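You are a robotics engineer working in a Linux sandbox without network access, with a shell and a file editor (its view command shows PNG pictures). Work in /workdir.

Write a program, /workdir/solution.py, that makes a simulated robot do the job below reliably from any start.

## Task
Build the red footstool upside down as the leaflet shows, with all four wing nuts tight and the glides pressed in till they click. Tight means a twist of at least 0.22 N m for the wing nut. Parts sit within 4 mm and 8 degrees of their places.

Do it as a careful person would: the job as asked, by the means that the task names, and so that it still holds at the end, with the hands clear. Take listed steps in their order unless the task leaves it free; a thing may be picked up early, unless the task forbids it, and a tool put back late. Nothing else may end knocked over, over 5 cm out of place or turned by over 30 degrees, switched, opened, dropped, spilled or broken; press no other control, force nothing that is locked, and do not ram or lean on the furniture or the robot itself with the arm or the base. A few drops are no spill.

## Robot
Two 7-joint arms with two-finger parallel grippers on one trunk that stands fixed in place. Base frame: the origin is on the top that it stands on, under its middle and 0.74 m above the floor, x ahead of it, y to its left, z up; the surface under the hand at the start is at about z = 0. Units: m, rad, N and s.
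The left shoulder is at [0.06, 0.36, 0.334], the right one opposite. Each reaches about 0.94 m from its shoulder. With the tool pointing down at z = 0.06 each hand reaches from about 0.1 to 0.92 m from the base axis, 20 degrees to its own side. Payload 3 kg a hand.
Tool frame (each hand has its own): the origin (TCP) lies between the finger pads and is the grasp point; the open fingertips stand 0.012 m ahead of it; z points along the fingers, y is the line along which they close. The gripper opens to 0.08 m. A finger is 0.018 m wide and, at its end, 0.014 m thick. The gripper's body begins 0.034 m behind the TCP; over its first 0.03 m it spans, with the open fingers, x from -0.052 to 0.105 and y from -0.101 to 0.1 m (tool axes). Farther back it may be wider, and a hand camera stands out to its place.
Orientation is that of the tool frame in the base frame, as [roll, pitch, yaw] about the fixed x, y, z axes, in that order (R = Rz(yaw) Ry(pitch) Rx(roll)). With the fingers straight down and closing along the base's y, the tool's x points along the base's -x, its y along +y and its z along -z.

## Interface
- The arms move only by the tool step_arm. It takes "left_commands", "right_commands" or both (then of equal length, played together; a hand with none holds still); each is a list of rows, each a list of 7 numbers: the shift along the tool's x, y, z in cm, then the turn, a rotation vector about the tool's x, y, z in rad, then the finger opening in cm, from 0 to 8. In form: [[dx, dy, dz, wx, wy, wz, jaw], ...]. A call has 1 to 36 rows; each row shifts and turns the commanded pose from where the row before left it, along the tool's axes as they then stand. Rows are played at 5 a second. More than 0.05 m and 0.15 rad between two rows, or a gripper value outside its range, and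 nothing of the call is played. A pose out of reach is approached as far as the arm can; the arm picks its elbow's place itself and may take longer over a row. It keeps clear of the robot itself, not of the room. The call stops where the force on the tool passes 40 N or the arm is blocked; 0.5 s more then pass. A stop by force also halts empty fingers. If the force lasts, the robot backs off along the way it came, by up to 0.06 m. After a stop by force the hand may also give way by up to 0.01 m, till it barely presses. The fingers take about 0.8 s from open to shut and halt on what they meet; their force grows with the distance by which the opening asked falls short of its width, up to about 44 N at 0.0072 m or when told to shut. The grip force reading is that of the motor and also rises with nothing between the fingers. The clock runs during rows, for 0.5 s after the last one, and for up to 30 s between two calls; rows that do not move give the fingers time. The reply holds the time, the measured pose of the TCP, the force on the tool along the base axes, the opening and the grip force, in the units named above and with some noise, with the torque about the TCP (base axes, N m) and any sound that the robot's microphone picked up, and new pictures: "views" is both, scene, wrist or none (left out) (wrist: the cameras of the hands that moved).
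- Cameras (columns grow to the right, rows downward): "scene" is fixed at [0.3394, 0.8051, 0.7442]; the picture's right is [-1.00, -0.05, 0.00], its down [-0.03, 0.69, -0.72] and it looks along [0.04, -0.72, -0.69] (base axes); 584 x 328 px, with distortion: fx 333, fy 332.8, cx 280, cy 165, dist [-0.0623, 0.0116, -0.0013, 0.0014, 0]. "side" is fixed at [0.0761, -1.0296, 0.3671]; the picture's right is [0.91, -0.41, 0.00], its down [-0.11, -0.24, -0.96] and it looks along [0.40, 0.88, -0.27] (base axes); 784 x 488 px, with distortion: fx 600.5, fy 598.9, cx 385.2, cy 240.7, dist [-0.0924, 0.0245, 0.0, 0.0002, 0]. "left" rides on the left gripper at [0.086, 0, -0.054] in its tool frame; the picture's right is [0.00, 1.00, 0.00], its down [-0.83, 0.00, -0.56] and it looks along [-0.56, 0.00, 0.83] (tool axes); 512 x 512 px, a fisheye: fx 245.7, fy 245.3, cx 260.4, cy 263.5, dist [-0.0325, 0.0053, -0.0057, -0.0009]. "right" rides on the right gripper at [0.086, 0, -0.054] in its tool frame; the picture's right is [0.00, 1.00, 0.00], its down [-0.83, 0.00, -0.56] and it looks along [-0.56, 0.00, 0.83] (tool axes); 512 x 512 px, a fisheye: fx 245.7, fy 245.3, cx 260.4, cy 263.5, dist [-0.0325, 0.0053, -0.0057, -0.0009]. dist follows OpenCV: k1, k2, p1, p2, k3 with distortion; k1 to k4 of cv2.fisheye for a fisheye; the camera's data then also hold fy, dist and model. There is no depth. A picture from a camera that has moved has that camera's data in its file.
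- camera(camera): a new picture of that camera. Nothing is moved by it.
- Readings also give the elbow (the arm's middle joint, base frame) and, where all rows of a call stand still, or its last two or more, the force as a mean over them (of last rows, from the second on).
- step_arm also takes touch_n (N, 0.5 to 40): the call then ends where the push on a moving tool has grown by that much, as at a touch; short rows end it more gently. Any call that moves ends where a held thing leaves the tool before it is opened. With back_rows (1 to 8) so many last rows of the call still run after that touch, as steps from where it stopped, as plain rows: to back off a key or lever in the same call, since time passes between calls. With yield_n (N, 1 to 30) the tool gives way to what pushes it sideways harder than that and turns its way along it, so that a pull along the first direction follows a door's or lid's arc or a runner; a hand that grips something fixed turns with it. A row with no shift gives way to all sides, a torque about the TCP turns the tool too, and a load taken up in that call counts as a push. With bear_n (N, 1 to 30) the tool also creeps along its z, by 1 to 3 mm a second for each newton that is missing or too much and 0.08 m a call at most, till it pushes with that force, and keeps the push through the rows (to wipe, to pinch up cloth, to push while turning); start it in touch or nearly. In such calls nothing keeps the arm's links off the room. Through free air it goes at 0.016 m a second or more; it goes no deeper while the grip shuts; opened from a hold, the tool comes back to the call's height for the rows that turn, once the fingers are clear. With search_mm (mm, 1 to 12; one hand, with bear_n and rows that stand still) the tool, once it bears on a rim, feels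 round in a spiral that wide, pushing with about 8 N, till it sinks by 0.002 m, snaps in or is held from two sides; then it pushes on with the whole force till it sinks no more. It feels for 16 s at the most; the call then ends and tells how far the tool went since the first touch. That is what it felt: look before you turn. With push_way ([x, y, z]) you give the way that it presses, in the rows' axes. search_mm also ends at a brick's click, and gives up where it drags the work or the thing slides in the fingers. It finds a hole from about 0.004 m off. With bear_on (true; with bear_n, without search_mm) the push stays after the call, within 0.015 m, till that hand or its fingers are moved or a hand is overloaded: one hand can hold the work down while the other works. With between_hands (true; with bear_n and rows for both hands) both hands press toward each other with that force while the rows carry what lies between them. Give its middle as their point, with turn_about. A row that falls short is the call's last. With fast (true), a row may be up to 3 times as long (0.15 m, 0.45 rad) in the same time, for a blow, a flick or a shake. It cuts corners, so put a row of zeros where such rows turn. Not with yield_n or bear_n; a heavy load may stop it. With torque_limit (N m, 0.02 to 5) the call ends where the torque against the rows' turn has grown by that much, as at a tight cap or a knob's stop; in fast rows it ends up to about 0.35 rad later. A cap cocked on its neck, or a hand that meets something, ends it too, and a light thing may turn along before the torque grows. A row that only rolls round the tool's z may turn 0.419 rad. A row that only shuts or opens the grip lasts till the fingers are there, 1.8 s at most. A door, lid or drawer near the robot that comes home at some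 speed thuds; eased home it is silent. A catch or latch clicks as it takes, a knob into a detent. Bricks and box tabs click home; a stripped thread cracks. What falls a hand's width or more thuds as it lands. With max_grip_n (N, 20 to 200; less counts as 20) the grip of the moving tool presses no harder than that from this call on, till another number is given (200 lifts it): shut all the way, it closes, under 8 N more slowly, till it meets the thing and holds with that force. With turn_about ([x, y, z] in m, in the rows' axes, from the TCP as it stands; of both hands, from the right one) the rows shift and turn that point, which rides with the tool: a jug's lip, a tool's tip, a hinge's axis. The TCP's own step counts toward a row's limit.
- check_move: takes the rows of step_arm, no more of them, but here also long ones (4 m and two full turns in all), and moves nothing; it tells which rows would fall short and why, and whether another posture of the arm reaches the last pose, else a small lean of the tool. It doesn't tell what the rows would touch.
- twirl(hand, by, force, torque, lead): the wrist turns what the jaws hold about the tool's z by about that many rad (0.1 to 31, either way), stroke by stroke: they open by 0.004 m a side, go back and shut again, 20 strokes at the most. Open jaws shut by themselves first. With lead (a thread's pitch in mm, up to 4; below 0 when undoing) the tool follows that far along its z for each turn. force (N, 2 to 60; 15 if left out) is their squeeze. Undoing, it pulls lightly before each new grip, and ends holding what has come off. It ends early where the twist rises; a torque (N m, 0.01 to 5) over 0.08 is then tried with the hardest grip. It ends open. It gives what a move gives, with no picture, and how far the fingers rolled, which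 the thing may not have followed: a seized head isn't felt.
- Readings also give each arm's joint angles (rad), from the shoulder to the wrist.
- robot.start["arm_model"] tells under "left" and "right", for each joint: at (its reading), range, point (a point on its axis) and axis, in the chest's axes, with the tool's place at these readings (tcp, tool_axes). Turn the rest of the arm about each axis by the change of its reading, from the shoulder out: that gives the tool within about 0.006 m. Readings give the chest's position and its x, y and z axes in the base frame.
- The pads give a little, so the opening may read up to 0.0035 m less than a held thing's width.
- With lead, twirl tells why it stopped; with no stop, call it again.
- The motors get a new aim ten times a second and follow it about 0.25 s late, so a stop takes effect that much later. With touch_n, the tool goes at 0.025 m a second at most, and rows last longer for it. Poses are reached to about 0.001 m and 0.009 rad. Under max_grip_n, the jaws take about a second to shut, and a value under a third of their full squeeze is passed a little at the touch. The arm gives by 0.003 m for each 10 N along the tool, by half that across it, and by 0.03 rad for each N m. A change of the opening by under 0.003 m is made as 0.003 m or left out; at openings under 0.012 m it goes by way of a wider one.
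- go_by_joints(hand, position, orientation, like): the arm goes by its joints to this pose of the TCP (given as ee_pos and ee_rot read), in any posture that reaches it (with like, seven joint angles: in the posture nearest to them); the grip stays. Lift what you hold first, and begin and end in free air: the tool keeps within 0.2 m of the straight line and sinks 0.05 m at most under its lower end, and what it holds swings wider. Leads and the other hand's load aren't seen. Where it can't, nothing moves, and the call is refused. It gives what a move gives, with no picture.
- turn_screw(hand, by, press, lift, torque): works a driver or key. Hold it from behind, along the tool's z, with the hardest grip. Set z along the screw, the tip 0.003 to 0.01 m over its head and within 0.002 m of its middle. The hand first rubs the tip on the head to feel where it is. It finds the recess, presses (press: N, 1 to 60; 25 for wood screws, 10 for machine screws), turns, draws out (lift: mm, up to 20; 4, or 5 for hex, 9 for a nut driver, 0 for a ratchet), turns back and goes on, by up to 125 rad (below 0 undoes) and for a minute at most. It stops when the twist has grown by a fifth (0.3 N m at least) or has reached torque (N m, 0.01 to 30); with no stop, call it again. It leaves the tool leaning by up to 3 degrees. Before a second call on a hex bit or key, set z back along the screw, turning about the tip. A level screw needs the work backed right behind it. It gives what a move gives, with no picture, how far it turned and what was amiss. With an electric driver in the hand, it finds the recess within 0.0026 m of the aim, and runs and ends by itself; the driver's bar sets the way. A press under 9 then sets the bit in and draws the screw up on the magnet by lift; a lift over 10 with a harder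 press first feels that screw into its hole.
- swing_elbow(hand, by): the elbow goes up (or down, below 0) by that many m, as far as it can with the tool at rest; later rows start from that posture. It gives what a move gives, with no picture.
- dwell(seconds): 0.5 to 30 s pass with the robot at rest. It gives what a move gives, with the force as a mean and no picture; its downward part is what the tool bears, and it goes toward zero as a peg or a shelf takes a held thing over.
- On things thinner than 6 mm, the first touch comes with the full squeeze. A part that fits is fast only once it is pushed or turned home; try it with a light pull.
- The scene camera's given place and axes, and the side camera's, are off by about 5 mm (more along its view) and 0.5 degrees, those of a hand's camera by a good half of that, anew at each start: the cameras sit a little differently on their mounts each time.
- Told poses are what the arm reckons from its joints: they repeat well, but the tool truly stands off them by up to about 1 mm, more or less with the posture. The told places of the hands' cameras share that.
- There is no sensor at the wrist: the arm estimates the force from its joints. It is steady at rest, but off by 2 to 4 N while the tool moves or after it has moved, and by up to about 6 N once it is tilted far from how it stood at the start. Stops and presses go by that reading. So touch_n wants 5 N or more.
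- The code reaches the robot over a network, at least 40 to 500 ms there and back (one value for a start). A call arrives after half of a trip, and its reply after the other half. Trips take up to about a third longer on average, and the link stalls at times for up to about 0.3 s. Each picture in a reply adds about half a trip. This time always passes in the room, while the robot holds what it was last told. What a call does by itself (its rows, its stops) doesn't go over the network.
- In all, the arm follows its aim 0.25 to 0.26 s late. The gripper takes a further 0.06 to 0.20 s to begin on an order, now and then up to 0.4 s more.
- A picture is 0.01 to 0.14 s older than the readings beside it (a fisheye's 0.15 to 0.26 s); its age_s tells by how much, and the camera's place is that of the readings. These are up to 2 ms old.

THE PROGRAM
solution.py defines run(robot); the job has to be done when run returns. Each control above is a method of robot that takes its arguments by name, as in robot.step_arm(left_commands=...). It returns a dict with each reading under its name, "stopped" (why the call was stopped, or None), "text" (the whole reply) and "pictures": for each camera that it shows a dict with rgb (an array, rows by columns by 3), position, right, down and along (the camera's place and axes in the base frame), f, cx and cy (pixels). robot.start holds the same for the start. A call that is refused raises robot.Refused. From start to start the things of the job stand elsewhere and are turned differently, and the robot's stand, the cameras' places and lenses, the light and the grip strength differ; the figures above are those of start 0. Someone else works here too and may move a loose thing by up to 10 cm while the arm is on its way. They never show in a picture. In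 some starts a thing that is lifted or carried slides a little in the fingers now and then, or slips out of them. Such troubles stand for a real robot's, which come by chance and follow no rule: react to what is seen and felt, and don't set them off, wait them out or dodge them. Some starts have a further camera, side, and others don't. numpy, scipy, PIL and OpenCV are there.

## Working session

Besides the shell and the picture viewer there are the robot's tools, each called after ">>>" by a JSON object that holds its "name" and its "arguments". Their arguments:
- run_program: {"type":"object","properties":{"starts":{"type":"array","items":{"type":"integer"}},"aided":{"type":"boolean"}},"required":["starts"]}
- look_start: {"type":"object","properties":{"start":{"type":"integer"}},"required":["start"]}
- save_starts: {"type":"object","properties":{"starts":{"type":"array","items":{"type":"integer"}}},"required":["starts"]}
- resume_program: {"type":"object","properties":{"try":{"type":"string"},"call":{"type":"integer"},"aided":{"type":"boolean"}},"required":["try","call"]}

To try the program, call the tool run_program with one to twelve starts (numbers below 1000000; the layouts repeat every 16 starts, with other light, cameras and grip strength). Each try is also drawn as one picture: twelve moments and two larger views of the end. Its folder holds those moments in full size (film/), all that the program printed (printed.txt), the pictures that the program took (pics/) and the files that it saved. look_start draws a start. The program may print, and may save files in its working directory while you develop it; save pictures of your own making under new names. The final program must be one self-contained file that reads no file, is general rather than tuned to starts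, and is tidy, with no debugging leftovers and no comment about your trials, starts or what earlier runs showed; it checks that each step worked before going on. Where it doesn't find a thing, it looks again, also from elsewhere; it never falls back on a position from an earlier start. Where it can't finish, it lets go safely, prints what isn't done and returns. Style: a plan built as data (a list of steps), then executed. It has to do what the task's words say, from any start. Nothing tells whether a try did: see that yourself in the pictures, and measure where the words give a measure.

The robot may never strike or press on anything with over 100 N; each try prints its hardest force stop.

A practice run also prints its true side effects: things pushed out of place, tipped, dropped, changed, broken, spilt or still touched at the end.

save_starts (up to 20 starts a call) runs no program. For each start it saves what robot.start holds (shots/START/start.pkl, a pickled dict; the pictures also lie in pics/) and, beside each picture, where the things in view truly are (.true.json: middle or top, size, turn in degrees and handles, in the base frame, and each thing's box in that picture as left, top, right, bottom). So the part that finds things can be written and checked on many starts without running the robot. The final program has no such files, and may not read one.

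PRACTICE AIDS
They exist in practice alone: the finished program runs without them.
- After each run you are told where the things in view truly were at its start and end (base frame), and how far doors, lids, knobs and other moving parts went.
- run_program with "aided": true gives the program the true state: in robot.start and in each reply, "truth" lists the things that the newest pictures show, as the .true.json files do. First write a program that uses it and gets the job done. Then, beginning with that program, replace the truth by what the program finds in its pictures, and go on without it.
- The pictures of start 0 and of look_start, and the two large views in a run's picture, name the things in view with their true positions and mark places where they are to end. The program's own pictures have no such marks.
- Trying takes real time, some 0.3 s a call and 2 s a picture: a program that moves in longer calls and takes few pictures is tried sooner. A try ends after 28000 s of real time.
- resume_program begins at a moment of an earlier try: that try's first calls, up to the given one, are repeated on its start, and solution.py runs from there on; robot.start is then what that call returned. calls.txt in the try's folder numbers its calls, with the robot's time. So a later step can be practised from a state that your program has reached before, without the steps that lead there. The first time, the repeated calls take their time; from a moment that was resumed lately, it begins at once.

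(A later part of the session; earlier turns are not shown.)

```bash
cd /workdir && cat src/85_nuts.py dev/harness.py dev/tail.py
```

```text
# ---------------------------------------------------------------- work with an empty hand: the wing nuts and the glides

TIGHT = 0.33       # N m as the arm reckons it, well above what is asked for
AMPLE = 0.44       # N m at which a stroke ends
STIFFNESS = 0.008  # N m for each degree that a nut turns once it bears
WRIST_GIVE = 0.03  # rad for each N m
# Ways to take the wings, above the hub or on it: the tool's height (mm) and pitch, and how far the wings lag behind
# the jaws when these are shut and may lag when they are open (degrees).
BITES = [(24.3, 0, 0, 54), (18, 0, 27, 54), (19, 10, 25, 51), (19, -10, 25, 51), (20, 20, 23, 45), (21, 30, 21, 39)]


class Chore(NamedTuple):
    cost: float
    opening: float
    poses: list


def orbit(centre, yaw, pitch):
    """Twelve tool poses that take the shut fingertips clockwise round an upright axis, while the hand sways above them."""
    level, out = hand_down(centre, yaw), []
    for way in apply(turned(Z, 15 * DEG), ring(12)):
        aside = np.sign(way) * (0.009, 0.014, 0) + 0.0098 * way
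        out.append(level @ pose(aside, np.cross(Z, aside) / 0.16) @ turned(Y, pitch) @ pose(-0.012 * Z))
    return out


def cranks(foot):
    return [Chore(abs(pitch) / 30, 0, orbit(foot + Z * (0.011 + abs(pitch) * 1e-4), yaw * DEG, pitch * DEG))
            for yaw in range(0, 360, 6) for pitch in (0, 10, 20, -15)]


def strokes(foot, wings, twist):
    """Turns of the hand that drive the wings on from this twist: the jaws shut on them from ahead, and then sweep on."""
    out = []
    for (height, pitch, lag, most), ahead, half, sweep in itertools.product(BITES, range(6, 79, 3), (0, 180), (0, 12, 24, 36)):
        by_tips = ahead > most
        shut = 0 if by_tips else ahead - lag
        if shut + sweep > 4 and twist + shut * STIFFNESS < AMPLE + 0.2 and not (by_tips and pitch):
            poses = [hand_down(foot + Z * height * MM, wings + (half - ahead - k) * DEG, pitch * DEG) for k in range(0, sweep + 1, 12)]
            short = max(0, AMPLE + 0.05 - twist - (shut + sweep) * STIFFNESS)
            cost = abs(pitch) / 60 + ramp(np.abs(ahead - 30), 15, 30) + 7 * short + by_tips * (2 + ahead / 40)
            out.append(Chore(cost, 0.042, poses))
    return out


class Fitter(Builder):
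    """Tightens and presses home what has been set in."""

    def prepare(self, chores, seat):
        """Picks a cheap chore that a hand has room for, and brings that hand above its first pose."""
        rooms, but, best = {arm: self.room(arm) for arm in self.arms}, [self.built[seat]], (np.inf,)
        low = [b for b in self.bodies if b.shape is not LEG]
        for chore in sorted(chores, key=lambda c: c.cost):
            if chore.cost + 0.3 > best[0]:
                break
            solids, first, room = hand_solids(chore.opening), chore.poses[0], rooms[self.active]
            if any(room.around_tool(T, solids, but) < 0.003 for T in chore.poses[::-1]):
                continue
            from_legs = min(room.around_tool(T, solids, low) for T in chore.poses)
            cost = chore.cost + 3 * max(0, 1 - from_legs / 0.012) ** 2 + room.shaft(first, seat.high, solids, but)
            for arm, room in rooms.items() if cost < best[0] else ():
                strain, q = room.posture(first, seat.high, solids, arm.q)
                total = cost + strain + 0.4 * (arm is not self.active) + sum(np.less(gap(first, T), (0.05, 0.3)).all() for T in self.mishaps)
                if total < best[0]:
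                    way, miss = arm.chain.follow(q, [raised(first, seat.high / 2)] + chore.poses)
                    if miss < 0.001 and arm.chain.slack(way).min() > 0.04 and room.around_arm(way, solids).min() > 0.002:
                        best = total, arm, chore, q
        if len(best) == 1:
            raise Trouble(f'no hand has room at the {seat.shape.name}')
        _, arm, chore, q = best
        arm.fingers(chore.opening)
        self.travel(arm, q)
        return arm, chore

    def foot(self, seat):
        """Where a wing nut stands once it is tight."""
        return apply(self.target(seat), Z * (CAUGHT + CLEAT_FOOT + CLEAT_RISE - LOW_STUD) * MM)

    def see_nut(self, arm, seat):
        """Looks how far a wing nut is on its stud, and how its wings stand."""
        nut, view = self.built[seat], self.look(arm)
        self.see_base(seat, view)
        others, T = [b for b in self.things if b is not nut], self.target(seat)
        T = raised(T, np.clip(nut.T[2, 3], self.foot(seat)[2], T[2, 3]) - T[2, 3])
        seen = max((fit(Body(NUT, T @ turned(Z, a * DEG)), [view], others, leeway((0.6, 0.6, 2), (0.5, 0.5, 8)))
                    for a in range(0, 180, 20)), key=lambda b: b.score)
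        nut.T, nut.score = seen.T, seen.score
        if seen.score < 0.25:
            raise Trouble('the wing nut is not to be seen on its stud')

    def close_in(self, arm, seat, poses, foot):
        """Comes down close over poses that were planned for a nut's foot, and gives them for where that is now."""
        if arm.T[2, 3] > poses[0][2, 3] + 0.05:
            self.see_base(seat, self.look(arm))
            arm.reach(raised(pose(self.foot(seat) - foot) @ poses[0], arm.aim[2, 3] - poses[0][2, 3]))
        arm.feel(raised(pose(self.foot(seat) - foot) @ poses[0], 0.03))
        self.see_nut(arm, seat)
        return [pose(self.foot(seat) - foot) @ T for T in poses]

    def spin_down(self, seat):
        """Spins a wing nut down its stud with the fingertips, till it stalls twice at one place."""
        foot = self.foot(seat)
        arm, chore = self.prepare(cranks(foot), seat)
        for _ in range(8):
            poses = self.close_in(arm, seat, chore.poses, foot)
            wings = self.built[seat].T[:3, 0]
            ways = unit(np.array([apply(T, 0.012 * Z) for T in poses]) - self.foot(seat))
            k, stalls = np.abs(ways @ wings).argmin(), 0
            arm.feel(raised(poses[k], 0.03))
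            arm.feel(poses[k])
            while stalls < 2 and arm.play([poses[(k + j) % 12] for j in range(1, 37 if not stalls else 5)], touch_n=10)['stopped']:
                k, stalls = np.argmin([gap(T, arm.aim)[0] for T in poses]) - 1, stalls + 1
                arm.move(poses[k], 0.03)
            arm.reach(raised(arm.aim, 0.03), 0.05)
            if stalls == 2:
                self.see_nut(arm, seat)
                return arm.rise()
        raise Trouble('the wing nut does not come down')

    @staticmethod
    def twist(arm, T, count):
        """The torque about the upright at this pose, from so many readings of the torque and of how far the wrist gives."""
        readings = []
        for _ in range(count):
            arm.play([T] * 3)
            readings += [arm.torque[2], rotvec(arm.T @ inv(T))[2] / WRIST_GIVE]
        return np.mean(readings)

    def stroke(self, seat, before):
        """Turns a wing nut on by its wings, till it is tight or there is no more room; gives the twist that it took."""
        foot = self.foot(seat)
        arm, chore = self.prepare(strokes(foot, yaw_of(self.built[seat].T), before), seat)
        poses = self.close_in(arm, seat, chore.poses, foot)
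        wings = yaw_of(self.built[seat].T)
        arm.feel(poses[0])

        idle, twists = self.twist(arm, poses[0], 2), [0]
        arm.fingers(0)
        for T in poses[:1] + [between(A, B, s) for A, B in zip(poses, poses[1:]) for s in (1 / 3, 2 / 3, 1)]:
            twists.append(self.twist(arm, T, 1) - idle)
            if np.mean(twists[-2:]) > AMPLE:
                break
        loaded = self.twist(arm, T, 3)
        arm.fingers(chore.opening)
        idle = self.twist(arm, T, 3)
        arm.reach(raised(arm.aim, 0.03), 0.05)
        self.see_nut(arm, seat)
        arm.rise()
        if wrap(wings - yaw_of(self.built[seat].T) - 60 * DEG, np.pi) < -57 * DEG:
            self.mishaps.append(poses[0])
        return loaded - idle

    def tighten(self, seats):
        seat, twist = seats[0], 0
        for attempt in range(8):
            if self.built[seat].T[2, 3] > self.foot(seat)[2] + 0.002 or (attempt % 3 == 2 and twist < 0.1):
                self.spin_down(seat)
            twist = self.stroke(seat, max(twist, 0.05))
            if twist > TIGHT:
                return seat
        raise Trouble('the wing nut does not get tight')

    def press(self, seats):
        """Presses a glide home with the shut fingertips, unless it has clicked already."""
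        seat = seats[0]
        if seat not in self.clicked:
            head = apply(self.target(seat), Z * (GLIDE_TOP * MM + 0.012))
            arm, chore = self.prepare([Chore(0, 0, [hand_down(head, yaw * DEG)]) for yaw in ROUND], seat)
            before, clicks = self.target(seat), arm.clicks
            self.see_base(seat, self.look(arm))
            goal = pose((self.target(seat) - before)[:3, 3]) @ chore.poses[0]
            arm.feel(raised(goal, 0.008))
            arm.move(raised(goal, -0.016), 0.006, touch_n=32)
            arm.rise()
            if arm.clicks == clicks:
                raise Trouble('the glide did not click')
        return seat


# ======== dev harness
import pickle, time, io, traceback
np.set_printoptions(precision=2, suppress=True, linewidth=200)
LOGF = open('log.txt', 'w', buffering=1)
def SAY(*a): print(*a, file=LOGF)
def NOTE(what, body, before, axes=None):
    s = strayed(body, before); R = (before if axes is None else axes)[:3, :3]
    SAY(f'  {what} {body.shape.name} score {body.score:.2f} at', body.T[:3, 3] / MM, f'yaw {yaw_of(body.T) / DEG:.1f} tilt {np.arccos(body.T[2, 2].clip(-1, 1)) / DEG:.1f} moved', s[:3] @ R / MM, s[3:] @ R / DEG)
LIMIT, MAX_TROUBLES, TROUBLES = 2700, 9, [0]
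class Abort(Exception): pass
class Spy:
    def __init__(s, robot, calls=0): s.r, s.start, s.Refused, s.calls, s.last = robot, robot.start, robot.Refused, calls, robot.start
    @staticmethod
    def peak(): import resource; return resource.getrusage(resource.RUSAGE_SELF).ru_maxrss // 1024
    def __getattr__(s, name):
        def call(**k):
            s.calls += 1
            if s.last.get('time', 0) > LIMIT or TROUBLES[0] > MAX_TROUBLES: raise Abort('dev cap')
            hand = k.get('hand') or ('left' if 'left_commands' in k else 'right')
            opts = {a: (len(b) if a.endswith('commands') else b) for a, b in k.items() if a not in ('position', 'orientation', 'like', 'hand') and b != 'none'}
            try: r = getattr(s.r, name)(**k)
            except s.r.Refused as e:
                SAY(f'#{s.calls} {name} REFUSED', e, np.array(s.last[hand + '_joint angles']), np.array(k.get('like', 0))); raise
            if hand + '_ee_pos' in r:
                s.last = r
                if 'like' in k and np.abs(np.array(r[hand + '_joint angles']) - k['like'])[[1, 3, 5]].max() > 0.08: SAY('  OTHER POSTURE', np.array(r[hand + '_joint angles']), np.array(k['like']))
                extra = [l for l in r['text'].split('\n') if l and not l.startswith(('time', 'left_', 'right_', 'chest', 'left joints allow', 'right joints allow', 'stopped'))]
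                SAY(f'#{s.calls} t{r["time"]:.1f} {hand[0]} {name[:7]}', ' '.join(f'{a[:5]}={b}' for a, b in opts.items()), 'p', np.array(r[hand + '_ee_pos']) / MM, 'F', np.array(r[hand + '_contact_force']).round(1), 'M', np.array(r[hand + '_ft_torque']),
                    f'w{r[hand + "_gripper_width"] / MM:.1f} g{r[hand + "_grip_force"]}', (r['stopped'] or '').split('; the commanded')[0].replace('the force on the tool changed by as much as was asked', 'TOUCH'), ' | '.join(extra)[:400])
            return r
        return call
SHAPES = {k: v for k, v in globals().items() if isinstance(v, Shape)}
SHAPES.update({f'{k}{i}': s for k, v in list(globals().items()) if k.endswith('_SEATS') for i, s in enumerate(v)})
def save(shop, name, extra=None):
    ids = {id(v): k for k, v in SHAPES.items()}; spy = shop.arms[0].robot
    class P(pickle.Pickler):
        def persistent_id(s, o):
            if o is spy: return 'robot'
            if isinstance(o, type) and o.__module__ == Body.__module__: return 'class ' + o.__name__
            return ids.get(id(o))
    with open(f'{name}.pkl', 'wb') as f: P(f).dump((spy.calls, shop, extra))
    SAY(f'== saved {name} at call {spy.calls}, cpu {time.process_time():.0f} t{spy.last.get("time", 0):.0f} mem {Spy.peak()}')
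def restore(robot, path):
    spy = Spy(robot)
    class U(pickle.Unpickler):
        def persistent_load(s, k): return spy if k == 'robot' else globals()[k[6:]] if k.startswith('class ') else SHAPES[k]
    spy.calls, shop, extra = U(open(path, 'rb')).load()
    for arm in shop.arms:
        if arm.hand + '_ee_pos' in robot.start: arm.note(robot.start)
        vars(arm).setdefault('aim', arm.T); vars(arm).setdefault('refused', [])
    return shop, extra
_look = Workplace.look
def look_and_keep(self, arm, *a, **k):
    view = _look(self, arm, *a, **k); view.call = arm.robot.calls
    tones, view.tones = view.tones, None
    keep = copy.copy(view); keep.lens = copy.deepcopy(view.lens); view.tones = tones
    pickle.dump(({k: v for k, v in vars(keep).items() if k not in ('lens', 'hand')}, keep.lens.shift, keep.lens.gains, arm.width, arm.hand, [(b.shape.name, b.T, b is arm.held, b in self.built.values()) for b in self.bodies]), open(f'v{view.call}.pkl', 'wb'))
    return view
Workplace.look = look_and_keep
def wrap_method(cls, name, fn):
    old = getattr(cls, name)
    setattr(cls, name, lambda self, *a, **k: fn(old, self, *a, **k))
def _refit(old, self, body, views, *lee):
    seen = old(self, body, views, *lee)
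    NOTE('held' if body is self.active.held else 'refit', seen, body.T, self.active.T if body is self.active.held else None); return seen
wrap_method(Workplace, 'refit', _refit)
def describe(m):
    g, s = m.grasp.T, m.goal.site
    return f"{m.arm.hand[0]}{m.cost:.1f} x{g[0,3]*1000:.0f} z{g[2,3]*1000:.0f} p{np.degrees(np.arctan2(g[2,0],-g[2,2])):.0f} w{m.grasp.width*1000:.0f}" + (f' d{s.drop*1000:.0f}' if s.drop else '') + (' from ' + str((m.start.site.T[:3, 3] / MM).round()) if m.start else ' held') + ('' if s.seat else f' SPOT tilt{np.degrees(np.arccos(s.T[2,2].clip(-1,1))):.0f}') + ' to ' + str((s.T[:3, 3] / MM).round())
def _choose(old, self, seats):
    t = time.process_time(); m = old(self, seats); SAY(f'-- choose {seats[0].shape.name}: {describe(m)} ({time.process_time() - t:.1f}s)'); return m
wrap_method(Builder, 'choose', _choose)
def _prepare(old, self, chores, seat):
    t = time.process_time(); arm, c = old(self, chores, seat); T = inv(self.top.T) @ c.poses[0]
    SAY(f'-- prepare {arm.hand[0]}{c.cost:.1f} y{np.degrees(np.arctan2(-T[1,1],T[0,1])):.0f} p{np.degrees(np.arcsin(T[2,0])):.0f} n{len(c.poses)} h{(c.poses[0][2,3] - self.target(seat)[2,3]) * 1000 + 6:.0f} ({time.process_time() - t:.1f}s)'); return arm, c
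wrap_method(Fitter, 'prepare', _prepare)
def _see_nut(old, self, arm, seat):
    before = self.built[seat].T
    try: return old(self, arm, seat)
    finally: NOTE('nut', self.built[seat], before)
wrap_method(Fitter, 'see_nut', _see_nut)
def _search(old, self, shapes, views, region, *a):
    known = list(self.bodies); old(self, shapes, views, region, *a)
    for b in self.bodies:
        if b not in known: NOTE('found', b, b.T)
    SAY('  hints', [(h.shape.name, (h.middle / MM).round().tolist(), round(h.score, 2)) for h in self.hints][:6])
wrap_method(Workplace, 'search', _search)
def _review(old, self, place, *a): SAY('-- review', place / MM); return old(self, place, *a)
wrap_method(Workplace, 'review', _review)
_trouble = Trouble.__init__
def _told(self, *a): _trouble(self, *a); TROUBLES[0] += 1; SAY('!! TROUBLE', *a, '<', ' '.join(f.name for f in traceback.extract_stack()[-6:-1]))
Trouble.__init__ = _told
def _turn_to_slots(leg, views, others, bias=0.0, old=turn_to_slots):
    before = leg.T; sure = old(leg, views, others, bias); SAY(f'  slots sure {sure:.2f} turned {gap(before, leg.T)[1] / DEG:.0f} bias {bias} at', leg.middle / MM); return sure
turn_to_slots = _turn_to_slots
def dev_run(robot, resume=None, stop=None):
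    """resume: checkpoint path; stop: index of the last plan step"""
    try:
        shop, (first, left) = restore(robot, resume) if resume else (Fitter(Spy(robot)), (0, None))
        for k, step in list(enumerate(PLAN + [LAST_STEP]))[first:None if stop is None else stop + 1]:
            def action(shop, left, k=k, step=step):
                done = getattr(Fitter, step.action.__name__ if step.action.__name__ != '<lambda>' else step.action.name)(shop, left)
                rest = [i for i, t in enumerate(step.targets) if any(t is l for l in left) and t is not done]
                save(shop, f's{k}_{len(step.targets) - len(rest)}', (k, rest) if rest else (k + 1, None)); return done
            targets = [step.targets[i] for i in left] if k == first and left else step.targets
            if not carry_out(shop, Step(step.words, action, targets)):
                print('FAILED', step.words); save(shop, 'failed', (k, None)); carry_out(shop, LAST_STEP); return
        print('DONE', Spy.peak())
    except Abort: print('ABORTED in', step.words); save(shop, 'failed', (k, None))
    except Exception:
        SAY(traceback.format_exc()); print('CRASH', traceback.format_exc()[-600:])
def _see_held(old, self, arm, view, *a, **k):
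    before = arm.held.T; old(self, arm, view, *a, **k); s = strayed(arm.held, before)
    if norm(s[:3]) > 0.002 or norm(s[3:]) > 0.035: SAY('  SLID', s[:3] @ arm.T[:3, :3] / MM, s[3:] @ arm.T[:3, :3] / DEG)
wrap_method(Builder, 'see_held', _see_held)
def _wiggle(old, self, arm, goal, seat, stage):
    ok = old(self, arm, goal, seat, stage)
    SAY(f'  wiggle {stage / MM:.1f} {ok} ends', apply(inv(self.target(seat)) @ twins(arm.held)[0], np.outer((-1, 1), X * seat.shape.cloud[:, 0].max())).ravel() / MM); return ok
wrap_method(Builder, 'wiggle_in', _wiggle)
def _stroke(old, self, seat, before):
    w = yaw_of(self.built[seat].T); r = old(self, seat, before)
    SAY(f'-- stroke from {before:.2f} to {r:.2f}, wings advanced {wrap(w - yaw_of(self.built[seat].T) - 1, np.pi) / DEG + 57.3:.0f}'); return r
wrap_method(Fitter, 'stroke', _stroke)
def _twist(arm, T, count):
    readings = []
    for _ in range(count):
        arm.play([T] * 3); readings.append([arm.torque[2], rotvec(arm.T @ inv(T))[2] / WRIST_GIVE])
    SAY('  twist', count, np.mean(readings, 0), f'w{arm.width / MM:.1f}'); return np.mean(readings)
Fitter.twist = staticmethod(_twist)
def _see_top(old, self, views):
    before = self.top.T; r = old(self, views); s = strayed(self.top, before)
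    SAY(f'  top {r} at', self.top.T[:3, 3] / MM, 'moved', s[:3] / MM, f'{s[5] / DEG:.1f}'); return r
wrap_method(Workplace, 'see_top', _see_top)

def run(robot):
    dev_run(robot)
```

```bash
cd /workdir && cat src/40_view.py
```

```text
# ---------------------------------------------------------------- pictures

TONES = np.array([(1 / 3, 1 / 3, 1 / 3), (1, 0, -1), (1, -1, 0)], np.float32)  # brightness, warmth, redness
RIM = 250  # px; the fisheye's picture ends here


def ramp(value, low, high):
    return ((value - low) / (high - low)).clip(0, 1)


def likeness(colour, tones):
    """How far tones, with the table's brightness as 1, look like a colour."""
    light, warm, red = np.moveaxis(tones, -1, 0)
    warm, red = warm / (light + 0.1), red / (light + 0.1)
    if colour == 'wood':
        return ramp(warm, 0.12, 0.26) * ramp(red - 0.7 * warm, 0.04, -0.02)
    if colour == 'brass':
        return ramp(warm, 0.15, 0.35) * ramp(red - 0.41 * warm, 0.04, 0.0)
    if colour == 'red':
        return ramp(red, 0.15, 0.35) * ramp(red - 0.7 * warm, -0.02, 0.03)
    if colour == 'white':
        return ramp(light, 1.0, 1.3) * ramp(np.abs(warm), 0.3, 0.18)
    if colour == 'pale':
        return ramp(np.abs(warm), 0.4, 0.25)
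    return ramp(np.abs(warm) + np.abs(red), 0.16, 0.08) * ramp(light, 0.3, 0.5)  # grey


@dataclass
class Lens:
    """How a hand's camera truly sits, against where it is told to be, and its colour cast."""
    shift: np.ndarray = field(default_factory=lambda: np.zeros(6))
    gains: np.ndarray = field(default_factory=lambda: np.ones(3, np.float32))


class View:
    """One picture of a hand's camera, with what of the robot stands in the way."""

    def __init__(self, picture, lens, tool, opening, balls):
        self.rgb, self.lens, self.tool, self.balls = picture['rgb'], lens, tool, balls
        self.told = pose(picture['position'])
        left, _, right = np.linalg.svd(np.array([picture['right'], picture['down'], picture['along']]).T)
        self.told[:3, :3] = left @ right
        self.focus, self.centre = np.array([picture['f'], picture['fy']]), np.array([picture['cx'], picture['cy']])
        self.bend = np.append(picture['dist'][::-1], 1)
        self.hand = Solids(p for p in hand_solids(opening).pieces if p[0][0, 3] < 0.03).moved(tool)
        self.shift = np.zeros(6)
        self.develop()

    def develop(self):
        tones = (self.rgb * self.lens.gains) @ TONES.T
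        light, warm, _ = tones[40:330:4, 60:450:4].reshape(-1, 3).T
        grey = np.abs(warm) < 0.12 * light
        self.tones = tones / max(60, np.percentile(light[grey], 70) if grey.any() else 0)

    @property
    def T(self):
        shift = self.lens.shift + self.shift
        return self.told @ pose(shift[:3], shift[3:])

    def project(self, points):
        c = apply(inv(self.T), points)
        off = np.maximum(norm(c[..., :2]), 1e-9)
        angle = np.arctan2(off, c[..., 2]).clip(max=1.3)
        return self.centre + self.focus * c[..., :2] * (angle * np.polyval(self.bend, angle ** 2) / off)[..., None]

    def rays(self, pixels):
        flat = (pixels - self.centre) / self.focus
        angle = off = np.maximum(norm(flat), 1e-9)
        for _ in range(6):
            angle = (off / np.polyval(self.bend, angle ** 2)).clip(max=1.3)
        return np.concatenate([flat * (np.sin(angle) / off)[..., None], np.cos(angle)[..., None]], -1) @ self.T[:3, :3].T

    def read(self, pixels, image=None):
        image, flat = self.tones if image is None else image, np.float32(pixels).reshape(-1, 2)
        rows = np.resize(flat, (len(flat) // 1024 + 1, 1024, 2))
        values = cv2.remap(image, rows, None, cv2.INTER_LINEAR, borderMode=cv2.BORDER_REPLICATE)
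        return values.reshape(-1, *image.shape[2:])[:len(flat)].reshape(pixels.shape[:-1] + image.shape[2:])

    def depths(self, bodies):
        """How far the view reaches before it meets the robot or these bodies, for each square of 4 pixels."""
        eye, size = self.T[:3, 3], self.rgb.shape[0] // 4
        way = self.rays(np.mgrid[:size, :size][::-1].reshape(2, -1).T * 4 + 1.5)
        to = self.balls[:, :3] - eye
        along = way @ to.T
        hit = (norm(to) ** 2 - along ** 2 < self.balls[:, 3] ** 2) & (along > -self.balls[:, 3])
        depth = np.where(hit, along - self.balls[:, 3], 9).min(1)
        depth[self.hand.hides(eye + 0.25 * way, eye, 0.001)] = 0
        for body in bodies:
            cloud = apply(body.T, body.shape.cloud)
            column, row = (self.project(cloud) // 4).astype(int).clip(0, size - 1).T
            np.minimum.at(depth, row * size + column, norm(cloud - eye))
        depth[norm(np.mgrid[:size, :size].reshape(2, -1).T * 4 + 2 - 2.0 * size) > RIM] = 0
        return cv2.erode(np.float32(depth).reshape(size, size), np.ones((3, 3), np.uint8))

    def shows(self, points, bodies=(), grow=0.0):
        """Which points are in the picture, and hidden neither by the robot nor by these bodies."""
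        seen, eye = norm(self.project(points) - np.array(self.rgb.shape[1::-1]) / 2) < RIM, self.T[:3, 3]
        if not seen.any():
            return seen
        way, depth = unit(points - eye), norm(points - eye)

        def meet(spheres):
            to = spheres[:, :3] - eye
            along = way @ to.T
            return (norm(to) ** 2 - along ** 2 < spheres[:, 3] ** 2) & (along > -spheres[:, 3]), along - depth[:, None]

        hit, beyond = meet(self.balls)
        seen &= ~(hit & (beyond < 0)).any(1)
        seen[seen] = ~self.hand.hides(points[seen], eye, 0.001)
        spheres = np.array([(*b.middle, b.shape.radius + grow) for b in bodies]).reshape(-1, 4)
        hit, beyond = meet(spheres)
        hit &= beyond < spheres[:, 3]
        for k in np.flatnonzero(hit[seen].any(0)):
            test, into = seen & hit[:, k], inv(bodies[k].T)
            seen[test] = ~bodies[k].shape.solids.hides(apply(into, points[test]), apply(into, eye), grow)
        return seen


# ---------------------------------------------------------------- fitting models to the edges in pictures

class Trace:
    """The edges that a body should show in a view, and how strong the picture's edges are across each."""
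    STEP = 0.5

    def __init__(self, body, view, others, reach):
        self.body, self.view, shape, eye = body, view, body.shape, apply(inv(body.T), view.T[:3, 3])
        point, way, out, rim, colour = shape.lines(eye)
        across = unit(np.cross(way, eye - point))
        across *= np.where((across * out).sum(1) < 0, -1, 1)[:, None]
        keep = (norm(np.cross(way, unit(eye - point))) > 0.3) & ~shape.solids.hides(point + across * 3e-4 * rim[:, None], eye, -4e-4)
        keep[keep] = view.shows(apply(body.T, point[keep]), [b for b in others if b is not body], 5e-4)
        self.local, self.rim, colour = point[keep], rim[keep], colour[keep]
        self.points, way, across = apply(body.T, self.local), way[keep] @ body.T[:3, :3].T, across[keep] @ body.T[:3, :3].T
        self.pixels, ahead, aside = view.project(self.points + np.stack([0 * way, way, across]) * 1e-4)
        along = unit(ahead - self.pixels)
        self.normals = along[:, ::-1] * (1, -1)
        scale = ((aside - self.pixels) * self.normals).sum(1) / 1e-4
        self.normals *= np.sign(scale)[:, None]
        self.pull = across * np.abs(scale)[:, None]  # px across the edge for each metre that the point moves
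        self.offsets = np.arange(-reach, reach + 0.1, self.STEP)
        wide = np.arange(-reach - 2, reach + 2.1, self.STEP)
        tones = view.read(self.pixels[:, None, None] + wide[:, None, None] * self.normals[:, None, None]
                          + np.array([-1, 0, 1])[:, None] * along[:, None, None]).mean(2)
        self.inside, self.outside = tones[:, :-8], tones[:, 8:]
        level = tones[:, :, 0].mean(1, keepdims=True) + 0.25
        self.strength = norm(tones[:, 5:-3] - tones[:, 3:-5]) / level
        for name in set(colour) - {'any'}:
            inside, outside = self.inside[colour == name], self.outside[colour == name]
            if name == 'dark':
                proper = ramp((outside[..., 0] + 0.05) / (inside[..., 0] + 0.05), 1.0, 1.15)
            else:
                inside, outside = (likeness(shape.colour if name == 'own' else name, t) for t in (inside, outside))
                proper = inside * (1 - 0.6 * outside * (name != 'pale'))
            self.strength[colour == name] *= 0.15 + 0.85 * proper
        self.firm = np.where(colour == 'any', 0.5, 1.0)

    def __len__(self):
        return len(self.points)

    def by_body(self):
        """How the edges move across themselves as the body shifts and turns about its middle, in base axes."""
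        return np.hstack([self.pull, np.cross(self.points - self.body.middle, self.pull)])

    def by_camera(self):
        T = self.view.T
        return -np.hstack([self.pull @ T[:3, :3], np.cross(self.points - T[:3, 3], self.pull) @ T[:3, :3]])

    def peaks(self, width):
        """The likeliest edge near each sample: how far off it is, and how clear from 0 to 1."""
        s, rows = self.strength, np.arange(len(self))
        crest = (s[:, 1:-1] >= s[:, :-2]) & (s[:, 1:-1] > s[:, 2:])
        k = (crest * s[:, 1:-1] * np.exp(-0.5 * (self.offsets[1:-1] / width) ** 2)).argmax(1)
        a, b, c = (s[rows, k + i] for i in range(3))
        found = self.offsets[k + 1] + self.STEP * (0.5 * (a - c) / np.minimum(a - 2 * b + c, -1e-6)).clip(-1, 1)
        return found, crest[rows, k] * ramp(b, 0.03, 0.2)


def nudge(body, step):
    middle = body.middle
    body.T = pose(middle + step[:3], step[3:]) @ pose(-middle) @ body.T


def strayed(body, home):
    """The step that has led from the pose home to the body's."""
    return np.concatenate([body.middle - apply(home, body.shape.middle), rotvec(body.T @ inv(home))])


def leeway(shift, turn, axes=np.eye(3)):
    """Six steps (columns) by which a pose may be off: mm and degrees, along and about these axes."""
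    return np.kron(np.eye(2), axes[:3, :3]) * np.concatenate([np.ones(3) * shift * MM, np.ones(3) * turn * DEG])


def seek(body, views, others, free):
    """Moves the body to where its edges match best within about twice its leeway."""
    traces = [t for t in (Trace(body, v, others, 0) for v in views) if len(t)]
    if not traces:
        return
    reach = int(np.clip(2.2 * np.percentile(np.concatenate([norm(t.by_body() @ free) for t in traces]), 90), 3, 40))
    traces = [Trace(body, t.view, others, reach) for t in traces]
    moves = np.concatenate([t.by_body() @ free for t in traces]) / Trace.STEP
    strength = np.tanh(np.concatenate([t.strength for t in traces]) / 0.25)
    pick = np.random.default_rng(0).permutation(len(moves))[:300]
    moves, strength, rng = np.float32(moves[pick]), strength[pick], np.random.default_rng(1)
    trials, starts = np.vstack([np.zeros(6), rng.normal(size=(1500, 6))]), np.arange(len(pick)) * strength.shape[1]
    for spread in (0.4, 0.2, 0.1, 0.05, 0):
        blurred = ndimage.gaussian_filter1d(strength, max(1.0, spread * reach * 0.6), axis=1)
        blurred[:, [0, -1]] = blurred.mean()
        index = (np.float32(trials) @ moves.T + reach / Trace.STEP + 0.5).clip(0, strength.shape[1] - 1).astype(np.int32)
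        worth = blurred.ravel()[index + starts].mean(1) * (1 - 0.006 * (trials ** 2).sum(1))
        best = trials[np.argsort(-worth)[:25]]
        trials = np.vstack([best, np.repeat(best, 24, 0) + rng.normal(size=(600, 6)) * spread])
    nudge(body, free @ best[0])


def equations(trace, width):
    """Offsets of the picture's edges from the model's, and the weights that they deserve."""
    found, clear = trace.peaks(width)
    return found, clear * trace.firm / (1 + (found / (0.4 * width)) ** 2) ** 2


def fit(body, views, others, free, coarse=True):
    """Fits the body's pose to the views within its leeway; its score becomes the share of its outline that is seen."""
    home = body.T
    if coarse:
        seek(body, views, others, free)
    for width in (2.5, 1.8, 1.3, 1.3):
        traces = [t for t in (Trace(body, v, others, 4) for v in views) if len(t)]
        if not traces:
            body.score = 0.0
            return body
        views, J = [t.view for t in traces], np.concatenate([t.by_body() for t in traces]) @ free
        found, weight = np.hstack([equations(t, width) for t in traces])
        nudge(body, free @ np.linalg.solve(J.T * weight @ J + np.eye(6), J.T * weight @ found
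                                           - np.linalg.solve(free, strayed(body, home))))
    found, clear = np.hstack([t.peaks(1.3) for t in traces])
    worth = np.concatenate([t.firm ** 2 for t in traces])[:, None] \
        * (unit(np.concatenate([t.pull for t in traces])) @ body.T[:3, :3]) ** 2
    met, due = np.sqrt(clear) * ramp(np.abs(found), 1.5, 0.7) @ worth, worth.sum(0)
    overall = met.sum() / (due.sum() + 3)
    body.score = float(overall + ((met + 2 * overall) / (due + 2)).min()) / 2
    return body


def calibrate(bodies, views, others, widths=(4, 3, 2.5, 2, 1.5, 1.3, 1.3)):
    """Fits bodies that rest on the table and the places of the cameras together."""
    lenses, homes = list({id(v.lens): v.lens for v in views}.values()), [b.T for b in bodies]
    owners = bodies + lenses + views
    column = {id(owner): 6 * k + np.arange(6) for k, owner in enumerate(owners)}
    spread = np.concatenate([np.diag(leeway((5, 5, 0.1), (0.05, 0.05, 5)))] * len(bodies)
                            + [np.diag(leeway(4, 0.3))] * len(lenses) + [np.diag(leeway(0.1, 0.02))] * len(views))
    for width in widths:
        state = np.concatenate([strayed(b, home) for b, home in zip(bodies, homes)] + [o.shift for o in lenses + views])
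        H, g = np.diag(spread ** -2), -state / spread ** 2
        for body, view in itertools.product(bodies, views):
            trace = Trace(body, view, others, int(2 * width) + 1)
            if len(trace):
                found, weight = equations(trace, width)
                J = np.hstack([trace.by_body(), trace.by_camera(), trace.by_camera()])
                k = np.concatenate([column[id(owner)] for owner in (body, view.lens, view)])
                H[np.ix_(k, k)] += J.T * weight @ J
                g[k] += J.T * weight @ found
        steps = np.linalg.solve(H, g).reshape(-1, 6)
        for body, step in zip(bodies, steps):
            nudge(body, step)
        for owner, step in zip(lenses + views, steps[len(bodies):]):
            owner.shift = owner.shift + step


def balance(views):
    """Takes the colour cast out of one camera's views: the table is grey."""
    table = np.stack(np.meshgrid(np.arange(0.08, 0.56, 0.02), np.arange(-0.44, 0.45, 0.02), [0]), -1).reshape(-1, 3)
    colours = np.concatenate([v.read(v.project(table[v.shows(table)]), v.rgb) for v in views]) + 1.0
    casts = np.log(colours / colours.mean(1, keepdims=True))
    usual = norm(casts - np.median(casts, 0)) < 0.08
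    views[0].lens.gains = np.float32(np.exp(-np.median(casts[usual], 0)))
    for view in views:
        view.develop()
```

```bash
cd /workdir && sed -n 1,75p src/45_find.py; cat dev/vv.py dev/lg.sh dev/ck.py; head -30 runs/032_start20/log.txt | cut -c1-200
```

```text
# ---------------------------------------------------------------- finding things

class Hull:
    """For each cell of a region, how well it has a colour in all the views that show it."""

    def __init__(self, views, colour, known, region, pitch=0.003, strict=1.2):
        self.low, self.pitch = np.array(region[0]), pitch
        blocks = np.ceil((np.array(region[1]) - self.low) / pitch / 4).astype(int)
        masks, depths = [self.verdicts(v, colour, pitch) for v in views], [v.depths(known) for v in views]

        def poll(cells, judge, leave):
            votes = np.zeros((len(cells), 2))
            for view, mask, depth in zip(views, masks, depths):
                alive = np.flatnonzero(votes[:, 1] < leave)
                points = self.low + cells[alive] * pitch
                pixels, far = view.project(points), norm(points - view.T[:3, 3])
                column, row = (pixels // 4).astype(int).clip(0, len(depth) - 1).T
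                votes[alive] += (far < depth[row, column] + 0.008)[:, None] * judge(view, mask, pixels, far)
            return votes[:, 0] * (votes[:, 1] < leave), votes[:, 1]

        def nearby(view, mask, pixels, far):
            away = cv2.distanceTransform(np.uint8(mask[..., 1] > 0.5), cv2.DIST_L2, 3)
            near = view.read(pixels, away) * far < 3.2 * pitch * view.focus[0]
            return np.stack([near, ~near], 1)

        cells = np.indices(blocks).reshape(3, -1).T * 4
        cells = cells[poll(cells + 1.5, nearby, 1.5)[0] >= min(2, len(views))]
        cells = (cells[:, None] + np.indices((4, 4, 4)).reshape(3, -1).T).reshape(-1, 3)
        hits, misses = poll(cells, lambda view, mask, pixels, far: view.read(pixels, mask), 2.5 / strict)
        value = np.exp(-strict * misses) * ramp(hits, 0.6 if len(views) > 1 else 0, min(1.8, len(views)))
        self.grid = np.zeros(blocks * 4 + 2, np.uint8)
        self.grid[tuple(cells.T + 1)] = value * 255
        self.points = self.low + cells[value > 0.3] * pitch
        for body in known:
            self.clear(body)

    @staticmethod
    def verdicts(view, colour, pitch):
        """How far each pixel speaks for the colour and how far against it; glare speaks for nothing."""
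        like, light = likeness(colour, view.tones), view.tones[..., 0]
        if colour == 'white' and pitch < 0.005:
            like *= ramp(light * 100 / cv2.medianBlur(np.uint8((light * 100).clip(1, 255)), 61), 1.08, 1.2)
        glare = ramp(light, 1.25, 1.4) * (colour in ('wood', 'brass'))
        return np.float32(np.stack([like, (1 - like) * (1 - glare)], -1))

    def cells(self, points):
        cells = ((points - self.low) / self.pitch + 1.5).astype(np.int32)
        return tuple(cells[..., k].clip(0, self.grid.shape[k] - 1) for k in range(3))

    def clear(self, body, margin=0.003):
        near = np.flatnonzero(norm(self.points - body.middle) < body.shape.radius + margin)
        near = near[body.shape.solids.distance(apply(inv(body.T), self.points[near])) < margin]
        self.grid[self.cells(self.points[near])] = 0
        self.points = np.delete(self.points, near, 0)

    def match(self, turns, places, points):
        return self.grid[self.cells(np.einsum('nij,mj->nmi', turns, points, optimize=True) + places[:, None])].mean(1) / 255

    def propose(self, shape, probes, rests, rng, count=40000):
        """Poses at which the shape fills the hull best, one for each place; rests None allows any turn and height."""
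        inside, outside = (p - shape.middle for p in probes)
        if rests is None:
            points, turns = self.points, Rotation.random(count, rng).as_matrix()
        else:
            points, rest = self.points, np.array(rests)[rng.integers(len(rests), size=count)]
            turns = (spin(rng.uniform(0, 2 * np.pi, count)) @ rest)[:, :3, :3]
            heights = rest[:, 2, :3] @ shape.middle + rest[:, 2, 3]
            levels = np.unique((heights + turns[:, 2] @ inside[0]).round(3))
            points = points[np.abs(points[:, 2:] - levels).min(1) < 1.5 * self.pitch]
        if not len(points):
            return []
        places = points[rng.integers(len(points), size=count)] - turns @ inside[0]
        loose = np.ones(6) if rests is None else np.array([1, 1, 0, 0, 0, 1])
import sys; sys.path.insert(0,'/workdir/dev')
from dv import *
BY={s.name:s for s in vars(lib).values() if isinstance(s,Shape)}
def loadv(run,call,lenses=None):
    import glob
    d,shift,gains,width,hand,bodies=pickle.load(open(glob.glob(f'/workdir/runs/{run}*/v{call}.pkl')[0],'rb'))
    v=View.__new__(View); vars(v).update(d); v.lens=Lens(shift,gains) if lenses is None else lenses.setdefault(hand,Lens(shift,gains))
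    v.hand=Solids(p for p in hand_solids(width).pieces if p[0][0,3]<0.03).moved(v.tool); v.develop(); v.side=hand; v.width=width
    bs=[Body(BY[n],T) for n,T,h,b in bodies]
    for b,(n,T,h,bu) in zip(bs,bodies): b.held,b.built=h,bu
    return v,bs
if __name__=='__main__':
    # vv.py run zoom overlay(0/1) calls...   (call or call:x:y:size crop)
    run,zoom,ov=sys.argv[1],float(sys.argv[2]),int(sys.argv[3]); ims=[]
    for c in sys.argv[4:]:
        c=c.split(':'); v,bs=loadv(run,c[0]); z=zoom if len(c)==1 else zoom*512/int(c[3])
        im=draw(v,bs if ov else [],zoom=z)
        if len(c)>1: x,y,s=(int(float(k)*z) for k in c[1:]); im=im[max(0,y-s//2):y+s//2,max(0,x-s//2):x+s//2]
        cv2.putText(im,c[0],(3,14),0,0.5,(255,255,0)); ims.append(im)
    mont(ims,'/workdir/pics/tmp.png',min(len(ims),3 if len(ims)!=4 else 2))
#!/bin/bash
# compact log: lg.sh RUN [from_call [to_call]]   (env V=1 keeps force/torque and look rows)
python3 - "$@" <<'PY'
import sys,re,glob,os
f=glob.glob(f'/workdir/runs/{sys.argv[1]}*/log.txt')[0]; a=int(sys.argv[2]) if len(sys.argv)>2 else 0; b=int(sys.argv[3]) if len(sys.argv)>3 else 1e9
call=0; V=os.environ.get('V')
for l in open(f):
    m=re.match(r'#(\d+)',l); call=int(m[1]) if m else call
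    if not a<=call<=b: continue
    l=re.sub(r'step_ar (right|left_)=','',l.rstrip()); l=re.sub(r' +',' ',l).replace('[ ','[').replace(' ]',']').replace('views=wrist','V').replace('go_by_j','J')
    l=re.sub(r'stopped in row (\d+) \((right|left) hand\):',r'row\1',l); l=re.sub(r'(\d)\.(?=[ \]])',r'\1',l)
    if l.startswith((' refit',' held',' nut',' found')): l=re.sub(r'(\.\d)\d(?=[ \]])',lambda m:m[1],l.split(' at ')[1]).join([l.split(' at ')[0].replace('score ','')+' ',''])
    if not V:
        l=re.sub(r' M \[.*?\]','',l); l=re.sub(r' g[\d.]+','',l)
        if ' V ' in l: l=l.split(' ')[0]+' V'
        f3=re.search(r' F \[(.*?)\]',l)
        if f3 and max(abs(float(x)) for x in f3[1].split())<5: l=l.replace(f3[0],'')
    print(l[:230])
PY
import sys; sys.path.insert(0,'/workdir/dev')
from dv import *
import glob
SHAPES = {k: v for k, v in vars(lib).items() if isinstance(v, Shape)}
SHAPES.update({f'{k}{i}': s for k, v in list(vars(lib).items()) if k.endswith('_SEATS') for i, s in enumerate(v)})
def ck(run,name):
    class U(pickle.Unpickler):
        def persistent_load(s, k): return None if k == 'robot' else vars(lib)[k[6:]] if k.startswith('class ') else SHAPES[k]
    calls,shop,extra=U(open(glob.glob(f'/workdir/runs/{run}*/{name}.pkl')[0],'rb')).load()
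    for a in shop.arms: vars(a).setdefault('aim', a.T); vars(a).setdefault('refused', [])
    return shop
#1 t2.2 r go_by_j  p [ 442.3 -196.3  787.8] F [-1.  -0.5  0.1] M [-0.03 -0.19  0.03] w80.1 g0.1  
#2 t4.3 r go_by_j  p [  62.  -357.1 1064.5] F [-1.2 -0.1  1.1] M [-0.08  0.06 -0.22] w80.1 g0.0  
!! TROUBLE the left arm finds no free path < lay_out survey look_from travel follow_path
!! TROUBLE the left arm finds no free path < lay_out survey look_from travel follow_path
!! TROUBLE the left arm finds no free path < lay_out survey look_from travel follow_path
!! TROUBLE the left arm finds no free path < lay_out survey look_from travel follow_path
!! TROUBLE the left arm finds no free path < lay_out survey look_from travel follow_path
!! TROUBLE the left arm finds no free path < lay_out survey look_from travel follow_path
!! TROUBLE the left arm finds no free path < lay_out survey look_from travel follow_path
!! TROUBLE the left arm finds no free path < lay_out survey look_from travel follow_path
!! TROUBLE the left arm finds no free path < lay_out survey look_from travel follow_path
== saved failed at call 2, cpu 51 t4 mem 100
!! TROUBLE the left arm finds no free path < dev_run carry_out stand_back travel follow_path
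!! TROUBLE the left arm finds no free path < dev_run carry_out stand_back travel follow_path
!! TROUBLE the left arm finds no free path < dev_run carry_out stand_back travel follow_path
!! TROUBLE the left arm finds no free path < dev_run carry_out stand_back travel follow_path
!! TROUBLE the left arm finds no free path < dev_run carry_out stand_back travel follow_path
!! TROUBLE the left arm finds no free path < dev_run carry_out stand_back travel follow_path
!! TROUBLE the left arm finds no free path < dev_run carry_out stand_back travel follow_path
!! TROUBLE the left arm finds no free path < dev_run carry_out stand_back travel follow_path
!! TROUBLE the left arm finds no free path < dev_run carry_out stand_back travel follow_path
```

```bash
cd /workdir && sed -n 75,236p src/45_find.py
```

```text
        loose = np.ones(6) if rests is None else np.array([1, 1, 0, 0, 0, 1])
        if rests is not None:
            places[:, 2] = heights
        keep = np.argsort(0.5 * self.match(turns, places, outside[:8]) - self.match(turns, places, inside[:12]))[:2500]
        turns, places = turns[keep], places[keep]
        for spread in (0.006, 0.004, 0.003, 0.002, 0.001, 0):
            worth = self.match(turns, places, inside) - 0.7 * self.match(turns, places, outside)
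            order, best = np.argsort(-worth), []
            while len(order) and len(best) < 10:
                near = norm(places[order] - places[order[0]]) < 0.02
                best.append(order[near][:4 if spread else 1])
                order = order[~near]
            best = np.concatenate(best)
            steps = rng.normal(size=(len(best), 30, 6)) * loose * spread * (np.arange(30) > 0)[:, None]
            turns, places, worth = turns[best], places[best], worth[best]
            if spread:
                turns = Rotation.from_rotvec(steps[..., 3:].reshape(-1, 3) / shape.radius).as_matrix() @ np.repeat(turns, 30, 0)
                places = (places[:, None] + steps[..., :3]).reshape(-1, 3)
        return [pose(place, rotvec(turn)) @ pose(-shape.middle) for turn, place in zip(turns[worth > 0.25], places[worth > 0.25])]


def spread_out(points, count):
    """So many of the points, the first near their middle and each next as far from the others as can be."""
    chosen, far = [], -norm(points - points.mean(0))
    for k in range(count):
        chosen.append(points[far.argmax()])
        far = np.minimum(far if k else np.inf, norm(points - chosen[-1]))
    return np.array(chosen)


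def probes_of(shape):
    """Points that have the shape's colour, and points next to them that have not."""
    if shape is TOP:
        return [spread_out(np.array([e.point for e in outline(rectangle(x, y), FELT)]), 50) for x, y in ((283, 213), (255, 184))]
    if shape is LEAFLET:
        rims = [np.array([e.point for e in outline(rectangle(240 + d, 420 + d, 120), 0) if e.point[0] < 0.2]) for d in (-16, 30)]
        return [spread_out(apply(turned(Y, -60 * DEG), rim), 50) for rim in rims]
    if shape is GLIDE:
        return [np.concatenate([ring(count) * r + Z * z for count, r, z in rings]) * MM
                for rings in (((1, 0, 16), (6, 9, 19), (6, 9, 12), (5, 5, 20), (5, 6, 12)), ((12, 17, 16), (6, 9, 30), (6, 9, 2)))]
    inside, outside = shape.cloud - shape.normals * 0.0017, shape.cloud + shape.normals * 0.006
    return spread_out(inside[shape.solids.distance(inside) < -0.001], 50), spread_out(outside[shape.solids.distance(outside) > 0.005], 80)


def resting(shape, axis, angle):
    T = turned(axis, angle * DEG)
    return raised(T, -apply(T, shape.cloud)[:, 2].min())


UPRIGHT, ROUND = np.eye(4), range(0, 360, 30)
RESTS = {shape: [UPRIGHT] + [resting(shape, X, angle) for angle in angles] for shape, angles in (
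    (LONG_RAIL, (90, -90, 180)), (NOTCHED_RAIL, (90, -90, 180)), (LONG_CLEAT, (90, -90)), (SHORT_CLEAT, (90, -90)), (NUT, (85, -85)))}
RESTS[GLIDE] = [UPRIGHT] + [resting(GLIDE, Y, angle) for angle in (50, 90, 180)]
STOCK = {TOP: 1, LEAFLET: 1, PLATE: 1, LEG: 4, LONG_RAIL: 2, BAR: 1, LONG_CLEAT: 1, SHORT_CLEAT: 1, NOTCHED_RAIL: 2, NUT: 4, GLIDE: 4}
PROBES = {shape: probes_of(shape) for shape in STOCK}
ON_TABLE, ANYHOW = leeway((3, 3, 0.1), (0.05, 0.05, 3)), leeway(3, 4)


def on_table(body):
    """Whether the body lies on the table in one of its usual resting poses."""
    level = twins(body)[0][2]
    return any(np.abs((level - rest[2]) * (1, 1, 1, 10)).max() < 0.012 for rest in RESTS.get(body.shape, [UPRIGHT]))


def twins(body):
    """The poses that show the body just as it is."""
    if body.shape is GLIDE:
        level = body.T @ turned(Z, np.arctan2(-body.T[2, 1], -body.T[2, 0]))
        return [level @ turned(Z, a * DEG) for a in ROUND]
    if body.shape in (LONG_CLEAT, SHORT_CLEAT):
        return sorted([body.T, body.T @ at(z=CLEAT_TOP) @ turned(X, np.pi)], key=lambda T: -T[2, 2])
    return [body.T]


def overlap(a, b):
    """The share of one body's surface that lies well inside the other."""
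    if norm(a.middle - b.middle) > a.shape.radius + b.shape.radius:
        return 0.0
    return max((q.shape.solids.distance(apply(inv(q.T) @ p.T, (p.shape.cloud - 0.002 * p.shape.normals)[::5])) < 0).mean()
               for p, q in ((a, b), (b, a)))


def slot_shades(leg, views, others):
    """For each side of a leg's block, how much darker its middle is than its flanks, and how well that is seen."""
    shades, weights = np.zeros((2, 4))
    points = np.array([(BLOCK / 2 + 0.7, y, z) for y in (0, -12, 12) for z in np.linspace(SLOT_FOOT + 8, BLOCK_TOP - 5, 8)]) * MM
    for k, view in itertools.product(range(4), views):
        T = leg.T @ turned(Z, k * np.pi / 2)
        spots = apply(T, points)
        facing = unit(view.T[:3, 3] - spots[4]) @ T[:3, 0]
        if facing > 0.15:
            seen = view.shows(spots, [b for b in others if b is not leg] + [leg], -3e-4).reshape(3, -1).all(0)
            light = np.log(view.read(view.project(spots))[:, 0] + 0.05).reshape(3, -1)[:, seen]
            weight = facing * 0.3 / norm(view.T[:3, 3] - spots[4]) / 8
            shades[k] += weight * (light[1:].min(0) - light[0]).clip(-0.2, 0.5).sum()
            weights[k] += weight * seen.sum()
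    return shades / np.maximum(weights, 1e-6), weights


def turn_to_slots(leg, views, others, bias=0.0):
    """Turns a leg's model so that its slots lie where the dark stripes are, with a bias to stay; tells how sure that is."""
    shades, weights = slot_shades(leg, views, others)
    evidence = (shades - 0.1).clip(-0.1, 0.1) / 0.1 * weights
    pairs = evidence + np.roll(evidence, -1) + (bias, 0, 0, 0)
    leg.T = leg.T @ turned(Z, pairs.argmax() * np.pi / 2)
    return np.diff(np.sort(pairs))[-1]


def settle(body, views, others, free):
    """Fits a newly found body, also turned over in the ways that leave its bulk the same."""
    fit(body, views, others, free)
    if body.shape is LEG:
        turn_to_slots(body, views, others)
        return fit(body, views, others, free, coarse=False)
    if body.shape in (LONG_RAIL, NOTCHED_RAIL) and free is ANYHOW:
        twin = Body(body.shape, body.T @ at(z=RAIL_TOP) @ turned(X, np.pi))
        return max(body, fit(twin, views, others, free, coarse=False), key=lambda b: b.score)
    return body


def table_ends(views):
    """The y at which the grey table ends on the right and on the left."""
    ys = np.arange(-0.9, 0.9, 0.01)
    spots = np.stack(np.meshgrid(np.arange(0.05, 0.6, 0.02), ys, [0]), -1).reshape(-1, 3)
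    grey, shown = np.zeros((2, len(ys)))
    for view in views:
        seen = view.shows(spots)
        grey += (seen * likeness('grey', view.read(view.project(spots)))).reshape(len(ys), -1).sum(1)
        shown += seen.reshape(len(ys), -1).sum(1)
    beyond = ndimage.median_filter(grey / (shown + 1), 5) < 0.25
    return max(ys[beyond & (ys < -0.4)], default=-0.9), min(ys[beyond & (ys > 0.4)], default=0.9)


def discover(shapes, views, bodies, fixed, region, rng, least):
    """Looks in the views for those things of these shapes that the bodies lack and adds them; gives the doubtful rest."""
    def lacking(shape):
        return STOCK[shape] - sum(b.shape is shape for b in bodies)

    def candidates(shape, rests):
        poses = hull.propose(shape, PROBES[shape], rests, rng)
        poses = [T for T in poses if all(np.greater(gap(T, R), (0.005, 0.15)).any() for R in tried)][:lacking(shape) + 1]
        tried.extend(poses)
        return [settle(Body(shape, T), views, bodies + fixed, ANYHOW if rests is None else ON_TABLE) for T in poses]

    doubtful = []
    for colour in dict.fromkeys(shape.colour for shape in shapes):
        kinds = [shape for shape in shapes if shape.colour == colour and lacking(shape)]
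        large = TOP in kinds or LEAFLET in kinds
        hull = kinds and Hull(views, colour, bodies + fixed, region, *((0.005, 0.4) if large else ()))
        for upright, shape in itertools.product((True,) if large else (True, False), kinds):
            tried = []
            for _ in range(STOCK[shape] + 1):
                modes = [[UPRIGHT]] if upright else [[rest] for rest in RESTS.get(shape, [UPRIGHT])] + [None]
                found = [body for rests in modes * (lacking(shape) > 0) for body in candidates(shape, rests)]
                for body in sorted(found, key=lambda b: -b.score - 0.06 * on_table(b)):
                    if lacking(shape) and all(overlap(body, b) < 0.15 for b in bodies):
                        if body.score > least + 0.15 * (upright and not large):
                            bodies.append(body)
                            hull.clear(body)
                        else:
                            doubtful.append(body)
    return [b for b in doubtful if lacking(b.shape) and all(overlap(b, other) < 0.15 for other in bodies)]
```

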